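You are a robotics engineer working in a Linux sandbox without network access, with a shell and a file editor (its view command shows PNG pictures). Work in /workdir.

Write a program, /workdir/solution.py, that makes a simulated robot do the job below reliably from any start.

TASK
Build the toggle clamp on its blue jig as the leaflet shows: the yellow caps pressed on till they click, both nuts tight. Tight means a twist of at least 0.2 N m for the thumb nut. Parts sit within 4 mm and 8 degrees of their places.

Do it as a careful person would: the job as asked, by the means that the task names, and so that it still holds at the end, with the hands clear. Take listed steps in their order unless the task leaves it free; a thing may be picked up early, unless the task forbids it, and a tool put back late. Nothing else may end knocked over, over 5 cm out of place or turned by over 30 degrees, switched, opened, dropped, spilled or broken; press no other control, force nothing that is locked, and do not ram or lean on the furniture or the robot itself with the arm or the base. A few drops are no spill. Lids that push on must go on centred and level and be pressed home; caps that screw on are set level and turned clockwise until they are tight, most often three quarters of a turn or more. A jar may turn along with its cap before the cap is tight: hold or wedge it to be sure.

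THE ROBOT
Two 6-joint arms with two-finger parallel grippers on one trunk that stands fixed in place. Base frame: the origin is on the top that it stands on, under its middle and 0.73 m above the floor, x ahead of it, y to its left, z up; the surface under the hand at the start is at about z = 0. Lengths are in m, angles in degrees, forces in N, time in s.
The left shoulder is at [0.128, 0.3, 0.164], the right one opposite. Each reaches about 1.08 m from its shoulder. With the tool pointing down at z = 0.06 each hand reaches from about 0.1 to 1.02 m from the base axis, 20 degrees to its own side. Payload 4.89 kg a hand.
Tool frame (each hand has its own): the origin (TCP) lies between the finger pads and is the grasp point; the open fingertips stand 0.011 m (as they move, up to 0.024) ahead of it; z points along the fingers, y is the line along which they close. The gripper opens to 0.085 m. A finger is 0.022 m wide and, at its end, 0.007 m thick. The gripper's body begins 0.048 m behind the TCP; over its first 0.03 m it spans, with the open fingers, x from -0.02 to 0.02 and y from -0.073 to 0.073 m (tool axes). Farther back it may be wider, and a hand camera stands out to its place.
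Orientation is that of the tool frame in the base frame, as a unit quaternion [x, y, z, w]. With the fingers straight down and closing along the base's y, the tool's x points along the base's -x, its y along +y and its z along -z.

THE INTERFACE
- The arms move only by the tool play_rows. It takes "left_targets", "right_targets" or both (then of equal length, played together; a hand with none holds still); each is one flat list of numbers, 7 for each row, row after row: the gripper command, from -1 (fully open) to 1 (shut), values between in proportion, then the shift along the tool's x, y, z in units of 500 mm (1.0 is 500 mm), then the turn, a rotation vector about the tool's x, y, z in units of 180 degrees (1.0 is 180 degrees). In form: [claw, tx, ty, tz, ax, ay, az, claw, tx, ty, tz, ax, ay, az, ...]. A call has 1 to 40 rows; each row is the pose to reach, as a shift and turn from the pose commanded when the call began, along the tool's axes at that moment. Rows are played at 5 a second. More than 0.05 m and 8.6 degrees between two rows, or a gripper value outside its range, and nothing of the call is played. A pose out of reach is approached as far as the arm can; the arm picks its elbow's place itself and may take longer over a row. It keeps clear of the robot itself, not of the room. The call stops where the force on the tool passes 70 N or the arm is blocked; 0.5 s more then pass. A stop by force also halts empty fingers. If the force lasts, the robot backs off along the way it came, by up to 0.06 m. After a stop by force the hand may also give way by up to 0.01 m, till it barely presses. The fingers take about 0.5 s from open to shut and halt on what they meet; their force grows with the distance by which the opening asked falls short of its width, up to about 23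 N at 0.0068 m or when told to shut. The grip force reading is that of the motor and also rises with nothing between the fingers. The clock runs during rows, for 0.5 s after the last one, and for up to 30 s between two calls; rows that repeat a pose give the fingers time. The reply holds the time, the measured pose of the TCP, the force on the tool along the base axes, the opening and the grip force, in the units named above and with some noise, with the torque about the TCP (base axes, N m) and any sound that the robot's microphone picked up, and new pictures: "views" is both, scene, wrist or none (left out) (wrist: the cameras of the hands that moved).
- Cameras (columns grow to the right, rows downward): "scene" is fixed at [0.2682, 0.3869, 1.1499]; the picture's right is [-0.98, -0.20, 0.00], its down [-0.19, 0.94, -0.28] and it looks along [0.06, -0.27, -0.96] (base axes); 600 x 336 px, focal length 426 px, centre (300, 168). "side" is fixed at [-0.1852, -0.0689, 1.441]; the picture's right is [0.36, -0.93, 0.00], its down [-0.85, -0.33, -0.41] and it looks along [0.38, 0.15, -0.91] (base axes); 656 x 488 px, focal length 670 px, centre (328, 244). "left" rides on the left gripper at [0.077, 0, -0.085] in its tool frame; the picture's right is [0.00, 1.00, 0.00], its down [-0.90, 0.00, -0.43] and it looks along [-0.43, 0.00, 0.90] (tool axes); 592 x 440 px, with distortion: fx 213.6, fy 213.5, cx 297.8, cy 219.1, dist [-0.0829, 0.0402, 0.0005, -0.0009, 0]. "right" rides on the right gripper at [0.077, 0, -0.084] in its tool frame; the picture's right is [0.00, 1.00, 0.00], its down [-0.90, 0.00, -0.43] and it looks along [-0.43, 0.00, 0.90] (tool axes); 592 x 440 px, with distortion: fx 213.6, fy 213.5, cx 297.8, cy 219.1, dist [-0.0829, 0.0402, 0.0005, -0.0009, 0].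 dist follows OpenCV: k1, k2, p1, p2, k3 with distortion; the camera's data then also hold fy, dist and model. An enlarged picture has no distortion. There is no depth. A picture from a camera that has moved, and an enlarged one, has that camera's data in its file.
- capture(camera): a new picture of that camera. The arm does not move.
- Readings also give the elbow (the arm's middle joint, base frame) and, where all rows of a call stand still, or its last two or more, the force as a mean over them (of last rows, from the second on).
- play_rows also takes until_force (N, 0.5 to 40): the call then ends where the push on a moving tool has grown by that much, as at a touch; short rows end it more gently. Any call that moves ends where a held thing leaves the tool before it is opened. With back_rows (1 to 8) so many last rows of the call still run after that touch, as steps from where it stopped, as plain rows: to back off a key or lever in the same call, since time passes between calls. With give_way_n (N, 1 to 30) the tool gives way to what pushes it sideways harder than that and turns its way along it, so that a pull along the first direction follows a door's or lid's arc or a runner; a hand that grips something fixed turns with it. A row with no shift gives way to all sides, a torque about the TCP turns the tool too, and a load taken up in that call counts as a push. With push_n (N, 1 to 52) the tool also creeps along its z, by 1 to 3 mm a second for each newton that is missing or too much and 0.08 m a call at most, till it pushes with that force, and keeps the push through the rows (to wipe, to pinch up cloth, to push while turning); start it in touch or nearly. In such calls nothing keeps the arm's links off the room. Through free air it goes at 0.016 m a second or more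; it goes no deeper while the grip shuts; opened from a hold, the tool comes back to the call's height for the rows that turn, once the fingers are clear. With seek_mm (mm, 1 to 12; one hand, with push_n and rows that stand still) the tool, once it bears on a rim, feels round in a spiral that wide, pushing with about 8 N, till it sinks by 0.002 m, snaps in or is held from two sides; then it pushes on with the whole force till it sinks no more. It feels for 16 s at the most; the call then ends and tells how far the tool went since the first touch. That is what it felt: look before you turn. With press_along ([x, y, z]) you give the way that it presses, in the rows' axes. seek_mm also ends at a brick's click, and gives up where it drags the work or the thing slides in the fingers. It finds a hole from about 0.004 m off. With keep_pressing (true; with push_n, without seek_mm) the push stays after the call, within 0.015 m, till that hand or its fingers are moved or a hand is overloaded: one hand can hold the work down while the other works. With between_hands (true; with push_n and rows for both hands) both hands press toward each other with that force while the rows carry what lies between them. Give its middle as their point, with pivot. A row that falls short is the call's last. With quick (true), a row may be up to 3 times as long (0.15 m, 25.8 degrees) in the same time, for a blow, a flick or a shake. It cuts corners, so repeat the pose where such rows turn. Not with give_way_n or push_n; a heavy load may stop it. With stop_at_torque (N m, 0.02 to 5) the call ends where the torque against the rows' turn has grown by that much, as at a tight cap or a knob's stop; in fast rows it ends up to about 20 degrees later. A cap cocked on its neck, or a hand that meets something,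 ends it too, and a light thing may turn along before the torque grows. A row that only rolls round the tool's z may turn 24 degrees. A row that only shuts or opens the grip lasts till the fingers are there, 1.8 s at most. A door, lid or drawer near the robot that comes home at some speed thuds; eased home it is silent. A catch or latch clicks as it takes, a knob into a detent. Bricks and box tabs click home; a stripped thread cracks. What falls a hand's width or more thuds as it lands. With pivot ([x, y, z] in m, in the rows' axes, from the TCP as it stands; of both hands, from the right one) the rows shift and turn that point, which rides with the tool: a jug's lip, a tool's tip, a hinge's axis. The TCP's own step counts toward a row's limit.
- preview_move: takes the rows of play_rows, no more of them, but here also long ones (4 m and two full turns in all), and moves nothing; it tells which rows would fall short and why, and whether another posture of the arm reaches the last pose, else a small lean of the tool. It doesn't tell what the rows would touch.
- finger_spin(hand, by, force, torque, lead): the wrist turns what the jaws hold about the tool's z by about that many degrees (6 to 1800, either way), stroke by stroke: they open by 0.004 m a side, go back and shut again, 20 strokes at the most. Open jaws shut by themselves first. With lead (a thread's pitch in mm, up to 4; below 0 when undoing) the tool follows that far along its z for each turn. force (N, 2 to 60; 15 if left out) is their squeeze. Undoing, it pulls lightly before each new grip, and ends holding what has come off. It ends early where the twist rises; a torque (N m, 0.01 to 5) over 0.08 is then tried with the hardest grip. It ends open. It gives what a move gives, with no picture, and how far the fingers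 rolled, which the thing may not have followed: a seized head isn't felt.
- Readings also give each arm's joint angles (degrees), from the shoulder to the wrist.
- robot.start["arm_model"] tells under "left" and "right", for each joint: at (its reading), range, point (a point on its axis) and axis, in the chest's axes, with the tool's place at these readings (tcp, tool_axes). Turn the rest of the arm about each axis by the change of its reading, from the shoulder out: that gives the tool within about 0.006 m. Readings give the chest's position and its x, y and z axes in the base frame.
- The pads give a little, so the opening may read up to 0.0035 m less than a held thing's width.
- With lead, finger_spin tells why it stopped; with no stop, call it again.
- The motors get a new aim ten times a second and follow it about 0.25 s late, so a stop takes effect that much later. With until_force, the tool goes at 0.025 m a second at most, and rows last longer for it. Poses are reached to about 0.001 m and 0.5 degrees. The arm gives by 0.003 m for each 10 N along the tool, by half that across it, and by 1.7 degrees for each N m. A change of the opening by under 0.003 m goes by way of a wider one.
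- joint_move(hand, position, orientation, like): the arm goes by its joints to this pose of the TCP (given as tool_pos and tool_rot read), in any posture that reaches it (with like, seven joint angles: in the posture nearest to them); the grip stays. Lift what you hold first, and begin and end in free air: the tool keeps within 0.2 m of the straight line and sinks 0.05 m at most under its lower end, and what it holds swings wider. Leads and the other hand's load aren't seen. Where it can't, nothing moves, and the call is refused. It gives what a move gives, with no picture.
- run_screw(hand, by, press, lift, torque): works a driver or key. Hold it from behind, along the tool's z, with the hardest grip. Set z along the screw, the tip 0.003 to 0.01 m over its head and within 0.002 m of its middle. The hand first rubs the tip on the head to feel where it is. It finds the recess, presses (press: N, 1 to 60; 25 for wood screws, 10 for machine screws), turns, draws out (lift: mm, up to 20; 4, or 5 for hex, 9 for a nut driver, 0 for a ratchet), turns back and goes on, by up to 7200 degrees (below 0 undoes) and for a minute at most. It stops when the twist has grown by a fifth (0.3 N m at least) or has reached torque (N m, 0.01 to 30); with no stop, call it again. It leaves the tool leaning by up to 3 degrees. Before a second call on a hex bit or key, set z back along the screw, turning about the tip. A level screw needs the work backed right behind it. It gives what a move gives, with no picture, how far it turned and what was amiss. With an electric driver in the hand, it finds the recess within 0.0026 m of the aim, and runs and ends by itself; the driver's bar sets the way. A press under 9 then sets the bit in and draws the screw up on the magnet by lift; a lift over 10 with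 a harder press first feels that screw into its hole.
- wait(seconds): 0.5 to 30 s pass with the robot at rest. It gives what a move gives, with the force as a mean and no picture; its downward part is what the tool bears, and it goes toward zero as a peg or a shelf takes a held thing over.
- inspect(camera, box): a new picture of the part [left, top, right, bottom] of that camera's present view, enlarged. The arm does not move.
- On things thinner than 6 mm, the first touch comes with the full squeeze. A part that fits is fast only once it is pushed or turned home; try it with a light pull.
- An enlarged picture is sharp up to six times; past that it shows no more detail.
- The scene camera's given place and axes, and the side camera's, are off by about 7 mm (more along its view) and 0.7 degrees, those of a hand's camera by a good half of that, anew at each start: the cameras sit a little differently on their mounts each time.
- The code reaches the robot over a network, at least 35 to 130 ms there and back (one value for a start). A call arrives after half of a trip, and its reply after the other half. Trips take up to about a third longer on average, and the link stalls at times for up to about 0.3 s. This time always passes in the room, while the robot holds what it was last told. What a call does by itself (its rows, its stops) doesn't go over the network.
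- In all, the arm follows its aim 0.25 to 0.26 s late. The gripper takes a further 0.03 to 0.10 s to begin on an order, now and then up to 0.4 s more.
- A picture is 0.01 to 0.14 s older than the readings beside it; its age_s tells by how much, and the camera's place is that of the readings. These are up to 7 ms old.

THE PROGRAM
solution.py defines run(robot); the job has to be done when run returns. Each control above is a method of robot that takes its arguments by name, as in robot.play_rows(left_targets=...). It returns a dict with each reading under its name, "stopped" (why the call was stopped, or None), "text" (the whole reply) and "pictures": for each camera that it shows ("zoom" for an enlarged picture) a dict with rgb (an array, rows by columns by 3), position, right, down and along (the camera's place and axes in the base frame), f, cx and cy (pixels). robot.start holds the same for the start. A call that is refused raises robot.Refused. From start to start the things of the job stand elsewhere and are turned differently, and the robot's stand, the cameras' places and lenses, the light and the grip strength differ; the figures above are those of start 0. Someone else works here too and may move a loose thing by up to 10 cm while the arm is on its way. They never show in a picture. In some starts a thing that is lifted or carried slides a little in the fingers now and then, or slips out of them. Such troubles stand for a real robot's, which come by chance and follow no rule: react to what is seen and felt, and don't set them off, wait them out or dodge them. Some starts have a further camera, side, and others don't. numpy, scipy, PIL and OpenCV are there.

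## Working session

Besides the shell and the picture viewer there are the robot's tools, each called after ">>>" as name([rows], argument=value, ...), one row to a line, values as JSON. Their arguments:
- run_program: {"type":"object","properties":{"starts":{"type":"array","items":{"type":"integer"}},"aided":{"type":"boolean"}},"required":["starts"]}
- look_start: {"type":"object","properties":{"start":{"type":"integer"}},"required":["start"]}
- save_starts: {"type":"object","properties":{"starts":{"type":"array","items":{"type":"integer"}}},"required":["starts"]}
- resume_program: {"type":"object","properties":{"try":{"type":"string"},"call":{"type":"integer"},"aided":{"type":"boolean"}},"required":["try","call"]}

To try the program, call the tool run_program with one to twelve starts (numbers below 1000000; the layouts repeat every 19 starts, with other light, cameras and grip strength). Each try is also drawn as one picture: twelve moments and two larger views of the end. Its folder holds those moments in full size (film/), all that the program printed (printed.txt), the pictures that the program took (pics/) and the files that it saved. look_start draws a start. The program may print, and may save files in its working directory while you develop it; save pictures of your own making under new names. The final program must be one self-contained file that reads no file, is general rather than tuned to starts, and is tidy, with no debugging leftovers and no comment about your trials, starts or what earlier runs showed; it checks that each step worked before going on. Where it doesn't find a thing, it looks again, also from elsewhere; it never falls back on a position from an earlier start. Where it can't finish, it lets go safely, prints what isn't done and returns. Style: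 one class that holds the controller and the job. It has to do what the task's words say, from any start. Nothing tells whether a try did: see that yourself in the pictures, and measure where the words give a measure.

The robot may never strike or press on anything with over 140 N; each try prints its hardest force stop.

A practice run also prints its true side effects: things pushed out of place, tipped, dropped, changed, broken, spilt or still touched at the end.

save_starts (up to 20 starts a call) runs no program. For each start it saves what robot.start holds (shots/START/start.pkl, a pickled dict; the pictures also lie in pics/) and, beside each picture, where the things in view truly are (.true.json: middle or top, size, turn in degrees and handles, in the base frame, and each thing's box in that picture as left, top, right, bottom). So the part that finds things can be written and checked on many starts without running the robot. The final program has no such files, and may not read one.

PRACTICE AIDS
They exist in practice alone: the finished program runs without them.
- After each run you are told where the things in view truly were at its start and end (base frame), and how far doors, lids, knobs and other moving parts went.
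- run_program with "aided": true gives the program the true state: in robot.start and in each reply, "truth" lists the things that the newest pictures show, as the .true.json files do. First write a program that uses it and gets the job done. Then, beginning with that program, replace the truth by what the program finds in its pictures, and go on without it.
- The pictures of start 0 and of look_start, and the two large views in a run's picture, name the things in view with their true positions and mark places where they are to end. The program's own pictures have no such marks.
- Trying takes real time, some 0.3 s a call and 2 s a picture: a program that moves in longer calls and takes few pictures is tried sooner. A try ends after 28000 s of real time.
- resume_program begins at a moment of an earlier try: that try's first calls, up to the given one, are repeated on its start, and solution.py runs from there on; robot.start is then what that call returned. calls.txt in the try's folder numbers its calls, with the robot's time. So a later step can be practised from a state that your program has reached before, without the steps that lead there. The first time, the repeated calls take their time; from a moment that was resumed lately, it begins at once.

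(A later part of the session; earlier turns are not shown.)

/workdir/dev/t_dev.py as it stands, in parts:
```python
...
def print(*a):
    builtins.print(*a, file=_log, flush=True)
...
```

```bash
cd /workdir && cp solution.py tmp/final_035.py && python -c "import ast;ast.parse(open('solution.py').read());print('ok')" && sed -n 420,860p solution.py
```

```text
ok
    return shift(*way / way[2] * rise) @ pose


def smoothed(view, step):
    if step not in view.cache:
        view.cache[step] = cv2.GaussianBlur(view.rgb.astype(np.float32), (0, 0), 0.65 * step)
    return view.cache[step]


def sample(image, pixels):
    pixels = pixels.astype(np.float32)
    return cv2.remap(image, pixels[..., 0], pixels[..., 1], cv2.INTER_LINEAR, borderMode=cv2.BORDER_REPLICATE)


def open_pixels(view):
    """1 where the picture shows the room, 0 at its rim, on the gripper and on the edges of the known bodies."""
    if "open" not in view.cache:
        height, width = view.rgb.shape[:2]
        mask, eye = np.zeros((height, width), np.uint8), view.camera[:3, 3]
        mask[2:-2, 2:-2] = 1
        for solid in view.gripper.solids:
            corners = [(*corner, z) for corner in solid.outline for z in (solid.low[2], solid.high[2])]
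            pixels = project(view, apply(view.tool @ solid.frame, corners))[0]
            cv2.fillConvexPoly(mask, cv2.convexHull(np.clip(pixels, -9000, 9000).astype(np.int32)), 0)
        mask = cv2.erode(mask, np.ones((7, 7), np.uint8))
        for part, pose in view.known:
            edges = all_edges(part.solids, apply(inverse(pose), eye))
            edges = edges[in_sight(view, apply(pose, edges[:, :3]), view.known)]
            starts, depths = project(view, apply(pose, edges[:, :3] - 2 * edges[:, 3:6]))
            ends = project(view, apply(pose, edges[:, :3] + 2 * edges[:, 3:6]))[0]
            for (start, end), depth in zip(np.stack([starts, ends], 1).round().astype(int).tolist(), depths):
                cv2.line(mask, start, end, 0, int(2.5 + view.f / depth))
        view.cache["open"] = mask
    return view.cache["open"]


def in_sight(view, points, bodies):
    """Which points lie in the picture with neither the gripper nor one of the bodies before them."""
    pixels = project(view, points)[0]
    seen = (pixels > 3).all(1) & (pixels < np.array(view.rgb.shape[1::-1]) - 4).all(1)
    for part, pose in [(view.gripper, view.tool), *bodies]:
        if seen.any():
            seen[seen] = ~hidden(part.solids, pose, points[seen], view.camera[:3, 3])
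    return seen


def visible_edges(view, part, pose, others=()):
    """The part's edges that this view shows, and their share of those that an open view would show."""
    eye = view.camera[:3, 3]
    edges = all_edges(part.solids, apply(inverse(pose), eye))
    edges = edges[~hidden(part.solids, pose, apply(pose, edges[:, :3]), eye)]
    seen = in_sight(view, apply(pose, edges[:, :3]), others)
    if view.known:
        seen &= sample(open_pixels(view), project(view, apply(pose, edges[None, :, :3]))[0])[0] > 0
    return edges[seen], edges[seen, 6].sum() / edges[:, 6].sum()


def nearest_edges(view, pose, edges, reach):
    """Searches across each model edge, reach mm to either side, for an edge in the picture."""
    points = apply(pose, edges[:, :3])
    pixels, depth = project(view, points)
    ways = unit(project(view, points + 0.1 * edges[:, 3:6] @ pose[:3, :3].T)[0] - pixels)
    normals = ways[:, ::-1] * [1, -1]
    scale = view.f / np.median(depth)
    span = min(max(1.3, reach * scale), 40)
    step = max(1, int(span / 7))
    count = int(np.ceil(span / step)) + 2
    across = np.arange(-count, count + 1) * step
    line = pixels[:, None] + normals[:, None] * across[:, None]
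    profile = sum(sample(smoothed(view, step), line + ways[:, None] * aside * step) for aside in (-1.5, 0, 1.5)) / 3
    slope = np.linalg.norm(profile[:, 2:] - profile[:, :-2], axis=2) / 2
    before, peak, after = slope[:, :-2], slope[:, 1:-1], slope[:, 2:]
    vertex = 0.5 * (before - after) / np.minimum(before - 2 * peak + after, -1e-6)
    offsets = across[2:-2] + step * np.clip(vertex, -1, 1)
    contrast = np.where((peak >= before) & (peak > after), peak, 0)
    best = np.arange(len(edges)), (contrast / (contrast + 10) * np.exp(-0.8 * (offsets / span) ** 2)).argmax(1)
    slant = np.c_[normals, -(normals * (pixels - view.centre)).sum(1) / view.f] * (view.f / scale / depth)[:, None]
    return Record(points=points, offset=offsets[best] / scale, contrast=contrast[best], weight=edges[:, 6],
                  across=slant @ view.camera[:3, :3].T, reach=span / scale, pixel=1 / scale)


def motion_rows(found, pivot):
    """How a shift and a turn about the pivot move the model across its edges in the picture."""
    return np.c_[found.across, np.radians(np.cross(found.points - pivot, found.across))]


def solve_robustly(rows, founds, stiffness, pull):
    """The step that best closes the gaps between model and picture, with outliers set aside."""
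    offsets = np.concatenate([found.offset for found in founds])
    trust = np.concatenate([found.weight * found.contrast / (found.contrast + 8) / max(0.3, found.pixel) ** 2
                            for found in founds])
    spread = np.concatenate([np.full(len(found.offset), 0.5 * found.reach) for found in founds])
    step = np.zeros(rows.shape[1])
    for _ in range(4):
        weighted = rows.T * trust / (1 + ((offsets - rows @ step) / spread) ** 2) ** 2
        step = np.linalg.solve(weighted @ rows + stiffness, weighted @ offsets + pull)
    return step


def refine(part, pose, views, reaches, slack=(20, 20, 20, 30, 30, 30), others=()):
    """Moves the model onto the edges in the views. slack: how far it may be off, along and about its own axes."""
    axes = np.kron(np.eye(2), pose[:3, :3])
    prior = axes @ np.diag(1 / np.array(slack, float) ** 2) @ axes.T
    first, edges = pose, None
    for index, reach in enumerate(reaches):
        if index % 3 == 0:
            edges = [visible_edges(view, part, pose, others)[0] for view in views]
        founds = [nearest_edges(view, pose, seen, reach) for view, seen in zip(views, edges) if len(seen) > 8]
        if not founds:
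            break
        pivot = apply(pose, part.centre)
        strayed = np.r_[apply(first, part.centre) - pivot, rotation_vector(first @ inverse(pose))]
        damping = np.diag([0.3, 0.3, 0.3, 0.05, 0.05, 0.05]) * min(reach, 2)
        step = solve_robustly(np.vstack([motion_rows(found, pivot) for found in founds]), founds,
                              prior + damping, prior @ strayed)
        pose = shift(*step[:3]) @ turn(step[3:], pivot) @ pose
    return pose


def rough_reaches(part):
    """The reaches to refine a rough pose with. On the small round parts, faint edges lie close to strong ones."""
    wide, narrow = (5, 4, 3, 2, 1.5, 1), (2, 2, 2, 2, 1.5, 1)
    return [wide] if part.period else [wide, narrow]


def edge_support(part, pose, view, others=()):
    """The share of the model's visible edges that the picture bears out, overall and in the worst direction."""
    edges, share = visible_edges(view, part, pose, others)
    if len(edges) <= 8:
        return 0.0
    found = nearest_edges(view, pose, edges, 0.6)
    near = np.exp(-0.5 * (found.offset / max(0.3, 0.6 * found.pixel)) ** 2)
    borne = near * found.contrast ** 2 / (found.contrast ** 2 + 3 ** 2)
    normals = unit(found.across @ view.camera[:3, :2])
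    weights = found.weight * (circle((0, 0), 1)[:20:2] @ normals.T) ** 4
    worst = (weights @ borne / np.maximum(weights.sum(1), 0.03 * found.weight.sum())).min()
    return float(np.sqrt(np.average(borne, weights=found.weight) * worst)) * min(1.0, share / 0.3)


def colour_map(view, colour):
    """How well each pixel has one of the kit's colours, 0 to 255."""
    if colour not in view.cache:
        red, green, blue = smoothed(view, 1).transpose(2, 0, 1)
        top = np.maximum(np.maximum(red, green), blue) + 10
        shade = top / np.percentile(top[::8, ::8], 70)
        warmth, chill = (np.minimum(red, green) - blue) / top, (blue - red) / top
        yellow, scarlet = ramp(warmth, 0.12, 0.26), ramp((red - green) / top, 0.3, 0.45)
        match = {"yellow": yellow * (1 - scarlet), "red": scarlet, "blue": ramp(chill, 0.15, 0.28),
                 "black": (1 - yellow) * (1 - scarlet) * ramp(shade, 0.85, 0.6),
                 "steel": ramp(warmth, 0.4, 0.25) * (1 - scarlet) * ramp(chill, 0.4, 0.25) * ramp(shade, 0.2, 0.35)}
        view.cache.update({name: (255 * value).astype(np.uint8) for name, value in match.items()})
    return view.cache[colour]


def colour_probes(part, colour, toward, count):
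    """Points just under the faces that have this colour and look toward a direction, in the part's frame."""
    faces = part.probes[colour]
    squareness = faces[:, 3:] @ toward
    faces = faces[squareness > (0.8 * squareness.max() if colour == "steel" else 0.4)]
    return (faces[:, :3] - 2 * faces[:, 3:])[np.linspace(0, len(faces) - 1, count).astype(int)]


def colour_support(part, pose, view, others=()):
    """How well the picture has the part's colours, and no foreign one, where the part should be: 0 to 1.

    The yellow parts are glossy and yellow from all sides. The others are judged by their tops, which must look plain.
    """
    image, sight = smoothed(view, 1), unit(apply(inverse(pose), view.camera[:3, 3]) - part.centre)
    body = apply(pose, thinned(part.points, 150))
    foreign = sum(sample(colour_map(view, colour), project(view, body[None])[0])[0] / 255
                  for colour in {"yellow", "red"} - set(part.probes))
    support = ramp(np.mean(foreign * in_sight(view, body, others)), 0.55, 0.25)
    for colour in part.probes:
        glossy = colour == "yellow"
        points = apply(pose, colour_probes(part, colour, sight if glossy else pose[2, :3], 100))
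        glare = sample(image, project(view, points[None])[0])[0].min(1) > 210
        points = points[in_sight(view, points, others) & ~(glare & glossy)]
        if len(points) < 8:
            support *= 0.8
            continue
        pixels, depth = project(view, points[None])
        support *= min(1.0, sample(colour_map(view, colour), pixels).mean() / 165)
        if not glossy:
            steps = np.eye(2) * 0.8 * view.f / np.median(depth)
            slopes = [sample(image, pixels + step) - sample(image, pixels - step) for step in steps]
            support *= ramp(np.median(np.linalg.norm(slopes, axis=(0, 3))), 66, 24)
    return support


def likeness(part, pose, view, others=()):
    return edge_support(part, pose, view, others) * colour_support(part, pose, view, others)


def cue_maps(view, window, cell, z):
    """Maps of a level window of the room: how clearly an edge in each of 8 directions, and each colour, shows."""
    key = (*window, cell, z)
    if key not in view.cache:
        x0, y0, columns, rows = window
        ys, xs = (np.mgrid[:2 * rows, :2 * columns] - 0.5) * cell / 2
        pixels, depth = project(view, np.dstack([xs + x0, ys + y0, np.full(xs.shape, z)]))
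        image = sample(smoothed(view, max(1, int(cell / 2 * view.f / np.median(depth)))), pixels)
        dx, dy = (cv2.Sobel(image, cv2.CV_32F, *order) / 8 for order in ((1, 0), (0, 1)))
        xx, yy, xy = (np.einsum("ijk,ijk->ij", a, b) for a, b in ((dx, dx), (dy, dy), (dx, dy)))
        power, shown = xx + yy + 1e-6, sample(open_pixels(view), pixels) > 0
        clear = 255 * np.sqrt(power) / (np.sqrt(power) + 3)
        maps = {colour: sample(colour_map(view, colour), pixels) for colour in COLOURS}
        for way in range(8):
            c, s = np.float32([np.cos(way * np.pi / 8), np.sin(way * np.pi / 8)])
            maps[way] = (clear * ((xx * s * s + yy * c * c - 2 * xy * s * c) / power) ** 4).astype(np.uint8)
        view.cache[key] = {cue: cv2.dilate(np.where(shown, value, UNSEEN), np.ones((2, 2), np.uint8))[1::2, 1::2].copy()
                           for cue, value in maps.items()}
    return view.cache[key]


def scope_round(middle, reach, cell):
    """Where a search looks: on the level of a point and this far round it, in steps of cell."""
    return Record(middle=np.array(middle, float), reach=reach, cell=cell)


def all_tilts(part):
    """Tilts that are spread evenly over the ways in which a part can lie, short of standing on end."""
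    angles = np.linspace(0, 180, 9) if part.period == 0 else np.degrees(np.arccos(np.linspace(1, -1, 70)))
    tilts = [apply(turn(137.5 * index * Z), angle * X) for index, angle in enumerate(angles)]
    return [tilt for tilt in tilts if np.ptp(part.points @ turn(tilt)[2, :3]) < 35 + part.radius / 2]


def match_outline(view, part, tilt, scope):
    """Poses of a part that lies at this tilt within the scope, the best first, found by sliding its cues about."""
    (height, width), level, cell = view.rgb.shape[:2], scope.middle[2], scope.cell
    corners = on_level(view, [(0, 0), (width, 0), (0, height), (width, height)], level)[:, :2]
    corners = np.clip(corners, scope.middle[:2] - scope.reach, scope.middle[:2] + scope.reach)
    low = corners.min(0) // cell * cell
    columns, rows = ((corners.max(0) - low) // cell).astype(int)
    if min(columns, rows) * cell < 40:
        return
    lying = turn(tilt) @ shift(*-part.centre)
    lying = shift(z=level - apply(lying, part.points)[:, 2].min()) @ lying
    eye = part.centre + 1000 * lying[2, :3]
    edges = all_edges(part.solids, eye)
    edges = edges[~hidden(part.solids, np.eye(4), edges[:, :3], eye) & (np.abs(edges[:, 3:6] @ lying[2, :3]) < 0.8)]
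    parallels = np.abs(edges[:, 3:6] @ edges[:, 3:6].T) ** 16 @ edges[:, 6] ** 2
    share = np.cumsum(edges[:, 6] ** 2 / np.sqrt(parallels))
    edges = edges[np.searchsorted(share, (np.arange(90) + 0.5) * share[-1] / 90)]
    probes = [(colour, point) for colour in part.probes
              for point in colour_probes(part, colour, lying[2, :3], 12 if colour == "steel" else 30)]
    period, margin = part.period if abs(lying[2, 2]) > 0.999 else 360, int(part.radius / cell) + 2
    best, best_yaw, padded = np.zeros((rows, columns), np.uint16), np.zeros((rows, columns)), {}
    for yaw in np.arange(0, max(period, 1), min(15, np.degrees(1.8 * cell / part.radius))):
        pose = turn(yaw * Z) @ lying
        points, ways = apply(pose, [*edges[:, :3], *(point for _, point in probes)]), edges[:, 3:6] @ pose[:3, :3].T
        directions = np.round(np.arctan2(ways[:, 1], ways[:, 0]) * 8 / np.pi) % 8
        cells = np.round(points / (cell, cell, 4)).astype(int) + (margin, margin, 0)
        total = np.zeros((rows, columns), np.uint16)
        for (column, row, z), cue in zip(cells.tolist(), directions.tolist() + [colour for colour, _ in probes]):
            if (z, cue) not in padded:
                cue_map = cue_maps(view, (*low, columns, rows), cell, 4 * z)[cue]
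                padded[z, cue] = np.pad(cue_map, margin, constant_values=UNSEEN).astype(np.uint16)
            total += padded[z, cue][row:row + rows, column:column + columns]
        best_yaw[total > best] = yaw
        np.maximum(best, total, out=best)
    peaks = np.argwhere(best == cv2.dilate(best, np.ones((7, 7), np.uint8)))
    for row, column in peaks[np.argsort(-1.0 * best[tuple(peaks.T)])][:40]:
        yield shift(*(low + cell * np.array([column, row]))) @ turn(best_yaw[row, column] * Z) @ lying


def calibrate_camera(jig, pose, views):
    """Fits the level jig's pose and the error of the camera's mount together. Returns both."""
    mount, first = inverse(views[0].nominal) @ views[0].camera, pose
    prior = np.diag(1 / np.array([20, 20, 0.005, 0.001, 0.001, 5, 6, 6, 6, 1, 1, 1]) ** 2)
    for reach in (12, 10, 8, 6, 5, 4, 3, 2, 1.5, 1, 0.7, 0.5, 0.5):
        pivot, founds, rows = apply(pose, jig.centre), [], []
        for view in views:
            edges = visible_edges(view, jig, pose)[0]
            if len(edges) > 8:
                founds.append(nearest_edges(view, pose, edges, reach))
                camera_rows = motion_rows(founds[-1], view.camera[:3, 3]) @ np.kron(np.eye(2), view.camera[:3, :3])
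                rows.append(np.c_[motion_rows(founds[-1], pivot), -camera_rows])
        if not founds:
            break
        strayed = np.r_[apply(first, jig.centre) - pivot, rotation_vector(first @ inverse(pose)),
                        -mount[:3, 3], -rotation_vector(mount)]
        step = solve_robustly(np.vstack(rows), founds, prior, prior @ strayed)
        pose = shift(*step[:3]) @ turn(step[3:6], pivot) @ pose
        mount = mount @ shift(*step[6:9]) @ turn(step[9:])
        for view in views:
            view.camera = view.nominal @ mount
    return pose, mount


# ---------------------------------------------------------------- reaching

DETOUR = 14  # the cost of laying a part down to grip it anew
MOST_LEAN = 68


def arm_figures(model, chest):
    """The lengths of an arm, from the robot's own description of it."""
    points, axes = 1000 * (np.array(model["point"]) + chest), np.array(model["axis"])
    tcp = 1000 * (np.array(model["tcp"]) + chest)

    def span(a, b):
        return length(np.cross(points[b] - points[a], axes[1]))
    offset = (points[5] - points[0]) @ axes[1]
    return Record(base=points[0], side=np.sign(offset), offset=abs(offset), upper=span(1, 3), fore=span(3, 4),
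                  wrist=abs((points[6] - points[5]) @ axes[5]), hand=abs((tcp - points[5]) @ axes[6]))


def posture(arm, tool):
    """The arm's elbow-up posture for a tool pose, or None where there is none."""
    wrist = tool[:3, 3] - arm.hand * tool[:3, 2]
    radius = length((wrist - arm.base)[:2])
    if radius < arm.offset + 25:
        return None
    bearing = heading(wrist - arm.base) - arm.side * np.degrees(np.arcsin(arm.offset / radius))
    ahead = np.array([np.cos(np.radians(bearing)), np.sin(np.radians(bearing)), 0])
    aside = np.array([-ahead[1], ahead[0], 0])
    link = np.cross(tool[:3, 2], aside)
    if length(link) < 0.35:
        return None
    link = unit(link)
    out, up = (wrist - arm.wrist * link - arm.base) @ np.array([ahead, Z]).T
    bend = np.arccos(np.clip((out ** 2 + up ** 2 - arm.upper ** 2 - arm.fore ** 2) / (2 * arm.upper * arm.fore), -1, 1))
    if not 12 < np.degrees(bend) < 160:
        return None
    lean = np.arctan2(out, up) - np.arctan2(arm.fore * np.sin(bend), arm.upper + arm.fore * np.cos(bend))
    roll = np.degrees(np.arctan2(np.cross(-link, tool[:3, 0]) @ tool[:3, 2], -link @ tool[:3, 0]))
    return Record(bearing=bearing, roll=roll, wrist=wrist, link=link, inward=arm.side * aside,
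                  elbow=arm.base + arm.upper * (np.sin(lean) * ahead + np.cos(lean) * Z),
                  knuckle=arm.base + out * ahead + up * Z)


def spheres(*capsules):
    """Rows of centre and radius that fill the capsules, each given as start, end, radius and number of spheres."""
    counts = [capsule[3] for capsule in capsules]
    starts, ends = (np.repeat([(*capsule[end], capsule[2]) for capsule in capsules], counts, axis=0) for end in (0, 1))
    shares = np.array([[index / max(1, count - 1)] for count in counts for index in range(count)])
    return starts + (ends - starts) * shares


def arm_spheres(arm, tool, joints):
    """The arm as three sets of spheres: base to elbow, the forearm, and the wrist with the hand."""
    base, inward, elbow, knuckle = arm.base, joints.inward, joints.elbow, joints.knuckle
    inner = spheres((base - 140 * Z, base - 110 * Z, 74, 2), (base - 70 * Z, base + 15 * Z, 62, 4),
                    (base, base + 150 * inward, 62, 6), (base + 138 * inward, elbow + 138 * inward, 56, 13),
                    (elbow + 150 * inward, elbow, 62, 5))
    middle = spheres((elbow + 7 * inward, knuckle + 7 * inward, 48, 12), (knuckle, knuckle + 145 * inward, 46, 5))
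    fixtures = apply(tool, [(0, 0, -85), (0, -50, -55), (0, 50, -55), (55, 0, -100), (82, 0, -90), (-48, 0, -85)])
    outer = spheres((knuckle + arm.offset * inward, joints.wrist + 20 * joints.link, 44, 4),
                    (joints.wrist - 15 * tool[:3, 2], fixtures[0], 42, 7), (fixtures[1], fixtures[2], 24, 4),
                    (fixtures[3], fixtures[4], 22, 2), (fixtures[5], fixtures[5], 26, 1),
                    (tool[:3, 3], tool[:3, 3], 24, 1))
    return inner, middle, outer


def gap(first, second):
    return float((cdist(first[:, :3], second[:, :3]) - first[:, 3:] - second[:, 3]).min())


def straight(start, end, step):
    """Poses along a straight line, at most a step and 7 degrees apart, the start left out."""
    way, spin = end[:3, 3] - start[:3, 3], rotation_vector(end @ inverse(start))
    count = max(1, int(np.ceil(max(length(way) / step, length(spin) / 7))))
    return [shift(*(way * share)) @ turn(spin * share, start[:3, 3]) @ start
            for share in np.arange(1, count + 1) / count]


def sweep(arm, start, end):
    """Poses along an arc round the arm's base, with the hand turning the way that its last joint allows."""
    first, last = posture(arm, start), posture(arm, end)
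    if first is None or last is None:
        return straight(start, end, 40)
    yaw = wrap(last.bearing - first.bearing) - (last.roll - first.roll)
    rest = rotation_vector(inverse(start) @ turn(-yaw * Z) @ end)
    a, b = start[:3, 3] - arm.base, end[:3, 3] - arm.base
    swing = wrap(heading(b) - heading(a))
    b = apply(turn(-swing * Z), b)
    distance = length(b - a) + np.radians(abs(swing)) * max(length(a[:2]), length(b[:2]))
    count = max(1, int(np.ceil(max(distance / 44, (abs(yaw) + length(rest)) / 8))))
    return [placed_at(turn(yaw * share * Z) @ start @ turn(rest * share),
                      arm.base + apply(turn(swing * share * Z), a + (b - a) * share))
            for share in np.arange(1, count + 1) / count]


def hand_down(point, yaw=0.0, pitch=0.0):
    """The tool pointing down at a point; at yaw 0 its camera looks ahead, and pitch turns the camera downward."""
    return shift(*point) @ turn(yaw * Z) @ turn((180 + pitch) * Y)


def facing(tool):
    """The yaw of a tool that points down."""
    return heading(-tool[:3, 0])


def hand_boxes(width, opening):
    """Half of a hand that shuts from an opening to a width, as boxes: from x, to x, from y, to y and up to z."""
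    tip, half = tip_reach(width), opening / 2
    return [(-11, 11, width / 2, half + 7, tip), (-8, 8, width / 2, half + 13.5, tip - 6),
            (-20, 20, 0, max(half + 31, 62), tip - 38), (-75, 104, 0, 30, -66), (-46, 46, 0, 46, -72)]


def hand_gap(points, width, opening):
    """The least distance from points in the tool frame to the hand, 6 at the most."""
    x, y, z = points[points[:, 2] < 30].T
    y = np.abs(y)
    return min(functools.reduce(np.maximum, (x0 - x, x - x1, y0 - y, y - y1, z - end)).min(initial=6)
               for x0, x1, y0, y1, end in hand_boxes(width, opening))


def alike(part, pose):
    """The poses in which the part looks the same."""
    return pose @ part.symmetries


def apart(part, first, second):
    """How far the part has to move at most from one pose to the other."""
    if part.period == 0:
        axis = part.centre + part.radius * np.array([Z, -Z])
        return np.linalg.norm(apply(first, axis) - apply(second, axis), axis=1).max()
    points = part.points[::20]
    return min(np.linalg.norm(apply(first, points) - apply(pose, points), axis=1).max() for pose in alike(part, second))


def holds(part):
    """The ways to hold a part, the best first: its pose in the tool frame, and whether it can be fitted like that."""
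    ways = []
    for (rank, grip), flip, pitch, slide, shy in itertools.product(
            enumerate(part.grips), (0, 180) if part.period else (0,), range(-180, 180, 15), (0, 7, -7), (0, 2, 3.5)):
        tool = grip.frame @ turn(flip * Z) @ turn(pitch * Y) @ shift(slide, 0, grip.depth - shy - tip_reach(grip.width))
        fits = grip.fits and (pitch == slide == 0 if part.name == "nut" else abs(pitch) <= 30)
        cost = min(rank, 3) + flip / 120 + (abs(pitch) / 4 if fits else DETOUR) + abs(slide) / 2.5 + shy ** 2 / 1.5
        if shy <= grip.depth:
            ways.append(Record(held=inverse(tool), width=grip.width, fits=fits, cost=cost))
    return sorted(ways, key=lambda way: way.cost)


def set_upright(part, way):
    """The pose over level ground at which a part held this way is best let go to end upright, and its cost."""
    tool = inverse(way.held)
    hand = apply(tool, [(x, y, end) for x0, x1, _, y1, end in hand_boxes(way.width, way.width + 12)
                        for x in (x0, x1) for y in (y1, -y1)])
    slant, axis = angle_between(-tool[:3, 2], Z), unit(np.cross(Z, tool[:3, 2]))
```

>>> run_program(starts=[94,100,102,103,106,107])

```text
start 94: the program ran to its end; ended at 1089 s after 390 calls; force stops 0; side effects: none; picture: runs/035_start94/film.png
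truly, at the start (base frame, m): clamp foot middle [0.227, 0.316, 0.032], turned 116.0 degrees; clamp arm middle [0.365, 0.204, 0.025], turned -60.0 degrees; short link middle [0.164, 0.029, 0.015], turned -118.0 degrees; clamp handle middle [0.481, -0.294, 0.017], turned -90.0 degrees; cover strap middle [0.237, -0.409, 0.014], turned -76.0 degrees; pivot cap middle [0.288, -0.279, 0.016], turned -140.0 degrees; pivot cap middle [0.23, -0.209, 0.016], turned 23.0 degrees; thumb nut middle [0.237, -0.283, 0.017], turned -54.0 degrees; thumb nut middle [0.186, -0.166, 0.007], turned -15.0 degrees; toggle clamp leaflet middle [0.645, 0.31, 0.133], turned -90.0 degrees; toggle clamp kit board middle [0.373, -0.03, 0.006], turned -90.0 degrees; clamp jig middle [0.351, -0.03, 0.025], turned -90.0 degrees
truly, at the end (base frame, m): clamp foot middle [0.299, -0.039, 0.047], turned -91.0 degrees; clamp arm middle [0.35, 0.036, 0.045], turned -89.0 degrees; short link middle [0.334, -0.07, 0.045], turned -90.0 degrees; clamp handle middle [0.388, -0.086, 0.047], turned -91.0 degrees; cover strap middle [0.313, -0.039, 0.05], turned 89.0 degrees; pivot cap middle [0.344, -0.024, 0.059], turned -121.0 degrees; pivot cap middle [0.355, -0.064, 0.059], turned 27.0 degrees; thumb nut middle [0.314, -0.002, 0.066], turned -76.0 degrees; thumb nut middle [0.313, -0.077, 0.066], turned -53.0 degrees
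The clamp is built: both caps clicked, both nuts are tight.

start 100: the program ran to its end; ended at 754 s after 336 calls; force stops 0; side effects: none; picture: runs/035_start100/film.png
truly, at the start (base frame, m): clamp foot middle [0.169, 0.188, 0.028], turned 173.0 degrees; clamp arm middle [0.259, 0.415, 0.025], turned 30.0 degrees; short link middle [0.533, 0.11, 0.025], turned 154.0 degrees; clamp handle middle [0.5, -0.263, 0.017], turned -80.0 degrees; cover strap middle [0.298, -0.299, 0.014], turned -57.0 degrees; pivot cap middle [0.147, -0.167, 0.006], turned 24.0 degrees; pivot cap middle [0.137, 0.103, 0.006], turned 22.0 degrees; thumb nut middle [0.514, -0.036, 0.017], turned 128.0 degrees; thumb nut middle [0.408, -0.306, 0.017], turned 86.0 degrees; toggle clamp leaflet middle [0.651, 0.394, 0.133], turned -91.0 degrees; toggle clamp kit board middle [0.373, 0.07, 0.006], turned -90.0 degrees; clamp jig middle [0.35, 0.07, 0.025], turned -90.0 degrees
truly, at the end (base frame, m): clamp foot middle [0.299, 0.062, 0.047], turned -91.0 degrees; clamp arm middle [0.35, 0.137, 0.045], turned -90.0 degrees; short link middle [0.334, 0.031, 0.045], turned -90.0 degrees; clamp handle middle [0.387, 0.016, 0.047], turned -90.0 degrees; cover strap middle [0.313, 0.062, 0.05], turned -91.0 degrees; pivot cap middle [0.355, 0.038, 0.059], turned 11.0 degrees; pivot cap middle [0.344, 0.078, 0.059], turned -2.0 degrees; thumb nut middle [0.314, 0.099, 0.066], turned 134.0 degrees; thumb nut middle [0.313, 0.024, 0.066], turned 128.0 degrees
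The clamp is built: both caps clicked, both nuts are tight.

start 102: the program ran to its end; ended at 917 s after 355 calls; force stops 0; side effects: none; picture: runs/035_start102/film.png
truly, at the start (base frame, m): clamp foot middle [0.223, 0.361, 0.032], turned 79.0 degrees; clamp arm middle [0.405, 0.314, 0.025], turned -66.0 degrees; short link middle [0.191, 0.007, 0.015], turned -14.0 degrees; clamp handle middle [0.55, -0.263, 0.014], turned -6.0 degrees; cover strap middle [0.537, -0.088, 0.014], turned 140.0 degrees; pivot cap middle [0.159, -0.158, 0.006], turned -25.0 degrees; pivot cap middle [0.162, 0.067, 0.006], turned -120.0 degrees; thumb nut middle [0.397, -0.32, 0.017], turned 0.0 degrees; thumb nut middle [0.26, -0.152, 0.017], turned 13.0 degrees; toggle clamp leaflet middle [0.65, 0.363, 0.133], turned -91.0 degrees; clamp jig middle [0.35, 0.02, 0.025], turned -90.0 degrees; toggle clamp kit board middle [0.373, 0.02, 0.006], turned -90.0 degrees
truly, at the end (base frame, m): clamp foot middle [0.299, 0.012, 0.047], turned -91.0 degrees; clamp arm middle [0.35, 0.087, 0.045], turned -90.0 degrees; short link middle [0.334, -0.019, 0.045], turned -91.0 degrees; clamp handle middle [0.386, -0.035, 0.047], turned -92.0 degrees; cover strap middle [0.313, 0.012, 0.05], turned 89.0 degrees; pivot cap middle [0.344, 0.028, 0.059], turned -16.0 degrees; pivot cap middle [0.355, -0.013, 0.059], turned -153.0 degrees; thumb nut middle [0.313, -0.025, 0.066], turned 41.0 degrees; thumb nut middle [0.314, 0.05, 0.066], turned -15.0 degrees
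The clamp is built: both caps clicked, both nuts are tight.

start 103: the program ran to its end; ended at 1110 s after 439 calls; force stops 0; side effects: none; picture: runs/035_start103/film.png
truly, at the start (base frame, m): clamp foot middle [0.176, 0.338, 0.022], turned 87.0 degrees; clamp arm middle [0.416, 0.397, 0.025], turned 6.0 degrees; short link middle [0.281, 0.318, 0.025], turned 75.0 degrees; clamp handle middle [0.554, -0.086, 0.013], turned -87.0 degrees; cover strap middle [0.561, 0.102, 0.013], turned 54.0 degrees; pivot cap middle [0.167, -0.1, 0.006], turned 61.0 degrees; pivot cap middle [0.223, -0.162, 0.016], turned -73.0 degrees; thumb nut middle [0.292, -0.16, 0.017], turned -43.0 degrees; thumb nut middle [0.445, -0.296, 0.017], turned 2.0 degrees; toggle clamp leaflet middle [0.652, 0.443, 0.133], turned -90.0 degrees; clamp jig middle [0.35, 0.07, 0.025], turned -90.0 degrees; toggle clamp kit board middle [0.373, 0.07, 0.006], turned -90.0 degrees
truly, at the end (base frame, m): clamp foot middle [0.299, 0.063, 0.047], turned -91.0 degrees; clamp arm middle [0.35, 0.137, 0.045], turned -90.0 degrees; short link middle [0.334, 0.032, 0.045], turned -90.0 degrees; clamp handle middle [0.387, 0.016, 0.047], turned -91.0 degrees; cover strap middle [0.313, 0.063, 0.05], turned 89.0 degrees; pivot cap middle [0.344, 0.078, 0.059], turned 59.0 degrees; pivot cap middle [0.355, 0.038, 0.059], turned -73.0 degrees; thumb nut middle [0.314, 0.1, 0.066], turned -29.0 degrees; thumb nut middle [0.313, 0.025, 0.066], turned 39.0 degrees
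The clamp is built: both caps clicked, both nuts are tight.

start 106: the program ran to its end; ended at 876 s after 349 calls; force stops 0; side effects: none; picture: runs/035_start106/film.png
truly, at the start (base frame, m): clamp foot middle [0.184, 0.316, 0.029], turned 7.0 degrees; clamp arm middle [0.429, 0.338, 0.025], turned 53.0 degrees; short link middle [0.183, 0.124, 0.009], turned 88.0 degrees; clamp handle middle [0.455, -0.258, 0.018], turned 15.0 degrees; cover strap middle [0.257, -0.339, 0.018], turned -40.0 degrees; pivot cap middle [0.532, -0.06, 0.016], turned 125.0 degrees; pivot cap middle [0.181, -0.007, 0.006], turned 165.0 degrees; thumb nut middle [0.496, -0.117, 0.017], turned -70.0 degrees; thumb nut middle [0.205, -0.223, 0.012], turned -144.0 degrees; toggle clamp leaflet middle [0.647, 0.259, 0.133], turned -91.0 degrees; clamp jig middle [0.35, -0.03, 0.025], turned -90.0 degrees; toggle clamp kit board middle [0.373, -0.03, 0.006], turned -90.0 degrees
truly, at the end (base frame, m): clamp foot middle [0.299, -0.037, 0.047], turned -91.0 degrees; clamp arm middle [0.35, 0.037, 0.045], turned -90.0 degrees; short link middle [0.334, -0.068, 0.045], turned -90.0 degrees; clamp handle middle [0.388, -0.084, 0.047], turned -90.0 degrees; cover strap middle [0.313, -0.037, 0.05], turned 90.0 degrees; pivot cap middle [0.355, -0.062, 0.059], turned 133.0 degrees; pivot cap middle [0.343, -0.022, 0.059], turned 148.0 degrees; thumb nut middle [0.314, 0.0, 0.066], turned -102.0 degrees; thumb nut middle [0.313, -0.075, 0.066], turned 115.0 degrees
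The clamp is built: both caps clicked, both nuts are tight.

start 107: the program ran to its end; ended at 804 s after 378 calls; force stops 0; side effects: none; picture: runs/035_start107/film.png
truly, at the start (base frame, m): clamp foot middle [0.286, 0.189, 0.032], turned -51.0 degrees; clamp arm middle [0.417, 0.209, 0.025], turned -87.0 degrees; short link middle [0.18, 0.177, 0.015], turned 51.0 degrees; clamp handle middle [0.519, -0.428, 0.017], turned 41.0 degrees; cover strap middle [0.319, -0.406, 0.018], turned -59.0 degrees; pivot cap middle [0.155, -0.135, 0.006], turned 28.0 degrees; pivot cap middle [0.195, -0.37, 0.008], turned 91.0 degrees; thumb nut middle [0.372, -0.282, 0.017], turned -60.0 degrees; thumb nut middle [0.199, -0.311, 0.007], turned 175.0 degrees; clamp jig middle [0.351, -0.08, 0.025], turned -90.0 degrees; toggle clamp kit board middle [0.373, -0.08, 0.006], turned -90.0 degrees
truly, at the end (base frame, m): clamp foot middle [0.299, -0.087, 0.047], turned -91.0 degrees; clamp arm middle [0.35, -0.013, 0.045], turned -90.0 degrees; short link middle [0.334, -0.118, 0.045], turned -90.0 degrees; clamp handle middle [0.387, -0.134, 0.047], turned -91.0 degrees; cover strap middle [0.313, -0.087, 0.05], turned 90.0 degrees; pivot cap middle [0.343, -0.072, 0.059], turned 33.0 degrees; pivot cap middle [0.354, -0.112, 0.059], turned 147.0 degrees; thumb nut middle [0.314, -0.05, 0.066], turned -91.0 degrees; thumb nut middle [0.313, -0.125, 0.066], turned 159.0 degrees
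The clamp is built: both caps clicked, both nuts are tight.
```

```bash
cd /workdir && ls runs/035_start103 && head -5 runs/035_start103/calls.txt | cut -c1-300 && tail -40 runs/035_start103/calls.txt | cut -c1-260
```

```text
calls.txt
film
film.png
pics
printed.txt
solution.py
1 0.2 s preview_move
2 3.2 s play_rows
3 3.3 s preview_move
4 5.7 s play_rows
5 5.8 s inspect
400 1012.9 s play_rows
401 1013.7 s play_rows
402 1014.5 s play_rows
403 1015.3 s play_rows
404 1016.2 s play_rows
405 1017.0 s play_rows
406 1017.9 s play_rows
407 1018.7 s play_rows
408 1019.5 s play_rows
409 1020.4 s play_rows
410 1021.2 s play_rows
411 1022.0 s play_rows
412 1023.0 s play_rows
413 1025.0 s play_rows
414 1083.6 s finger_spin
415 1083.8 s inspect
416 1084.6 s play_rows
417 1085.7 s play_rows
418 1086.5 s play_rows
419 1087.3 s play_rows
420 1088.1 s play_rows
421 1088.9 s play_rows
422 1089.7 s play_rows
423 1090.5 s play_rows
424 1091.3 s play_rows
425 1092.1 s play_rows
426 1093.0 s play_rows
427 1093.8 s play_rows
428 1094.6 s play_rows
429 1095.4 s play_rows
430 1096.2 s play_rows
431 1097.0 s play_rows
432 1097.8 s play_rows
433 1098.9 s play_rows
434 1100.9 s play_rows
435 1102.2 s play_rows
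436 1103.8 s play_rows
437 1104.9 s play_rows
438 1105.0 s preview_move
439 1109.7 s play_rows
```

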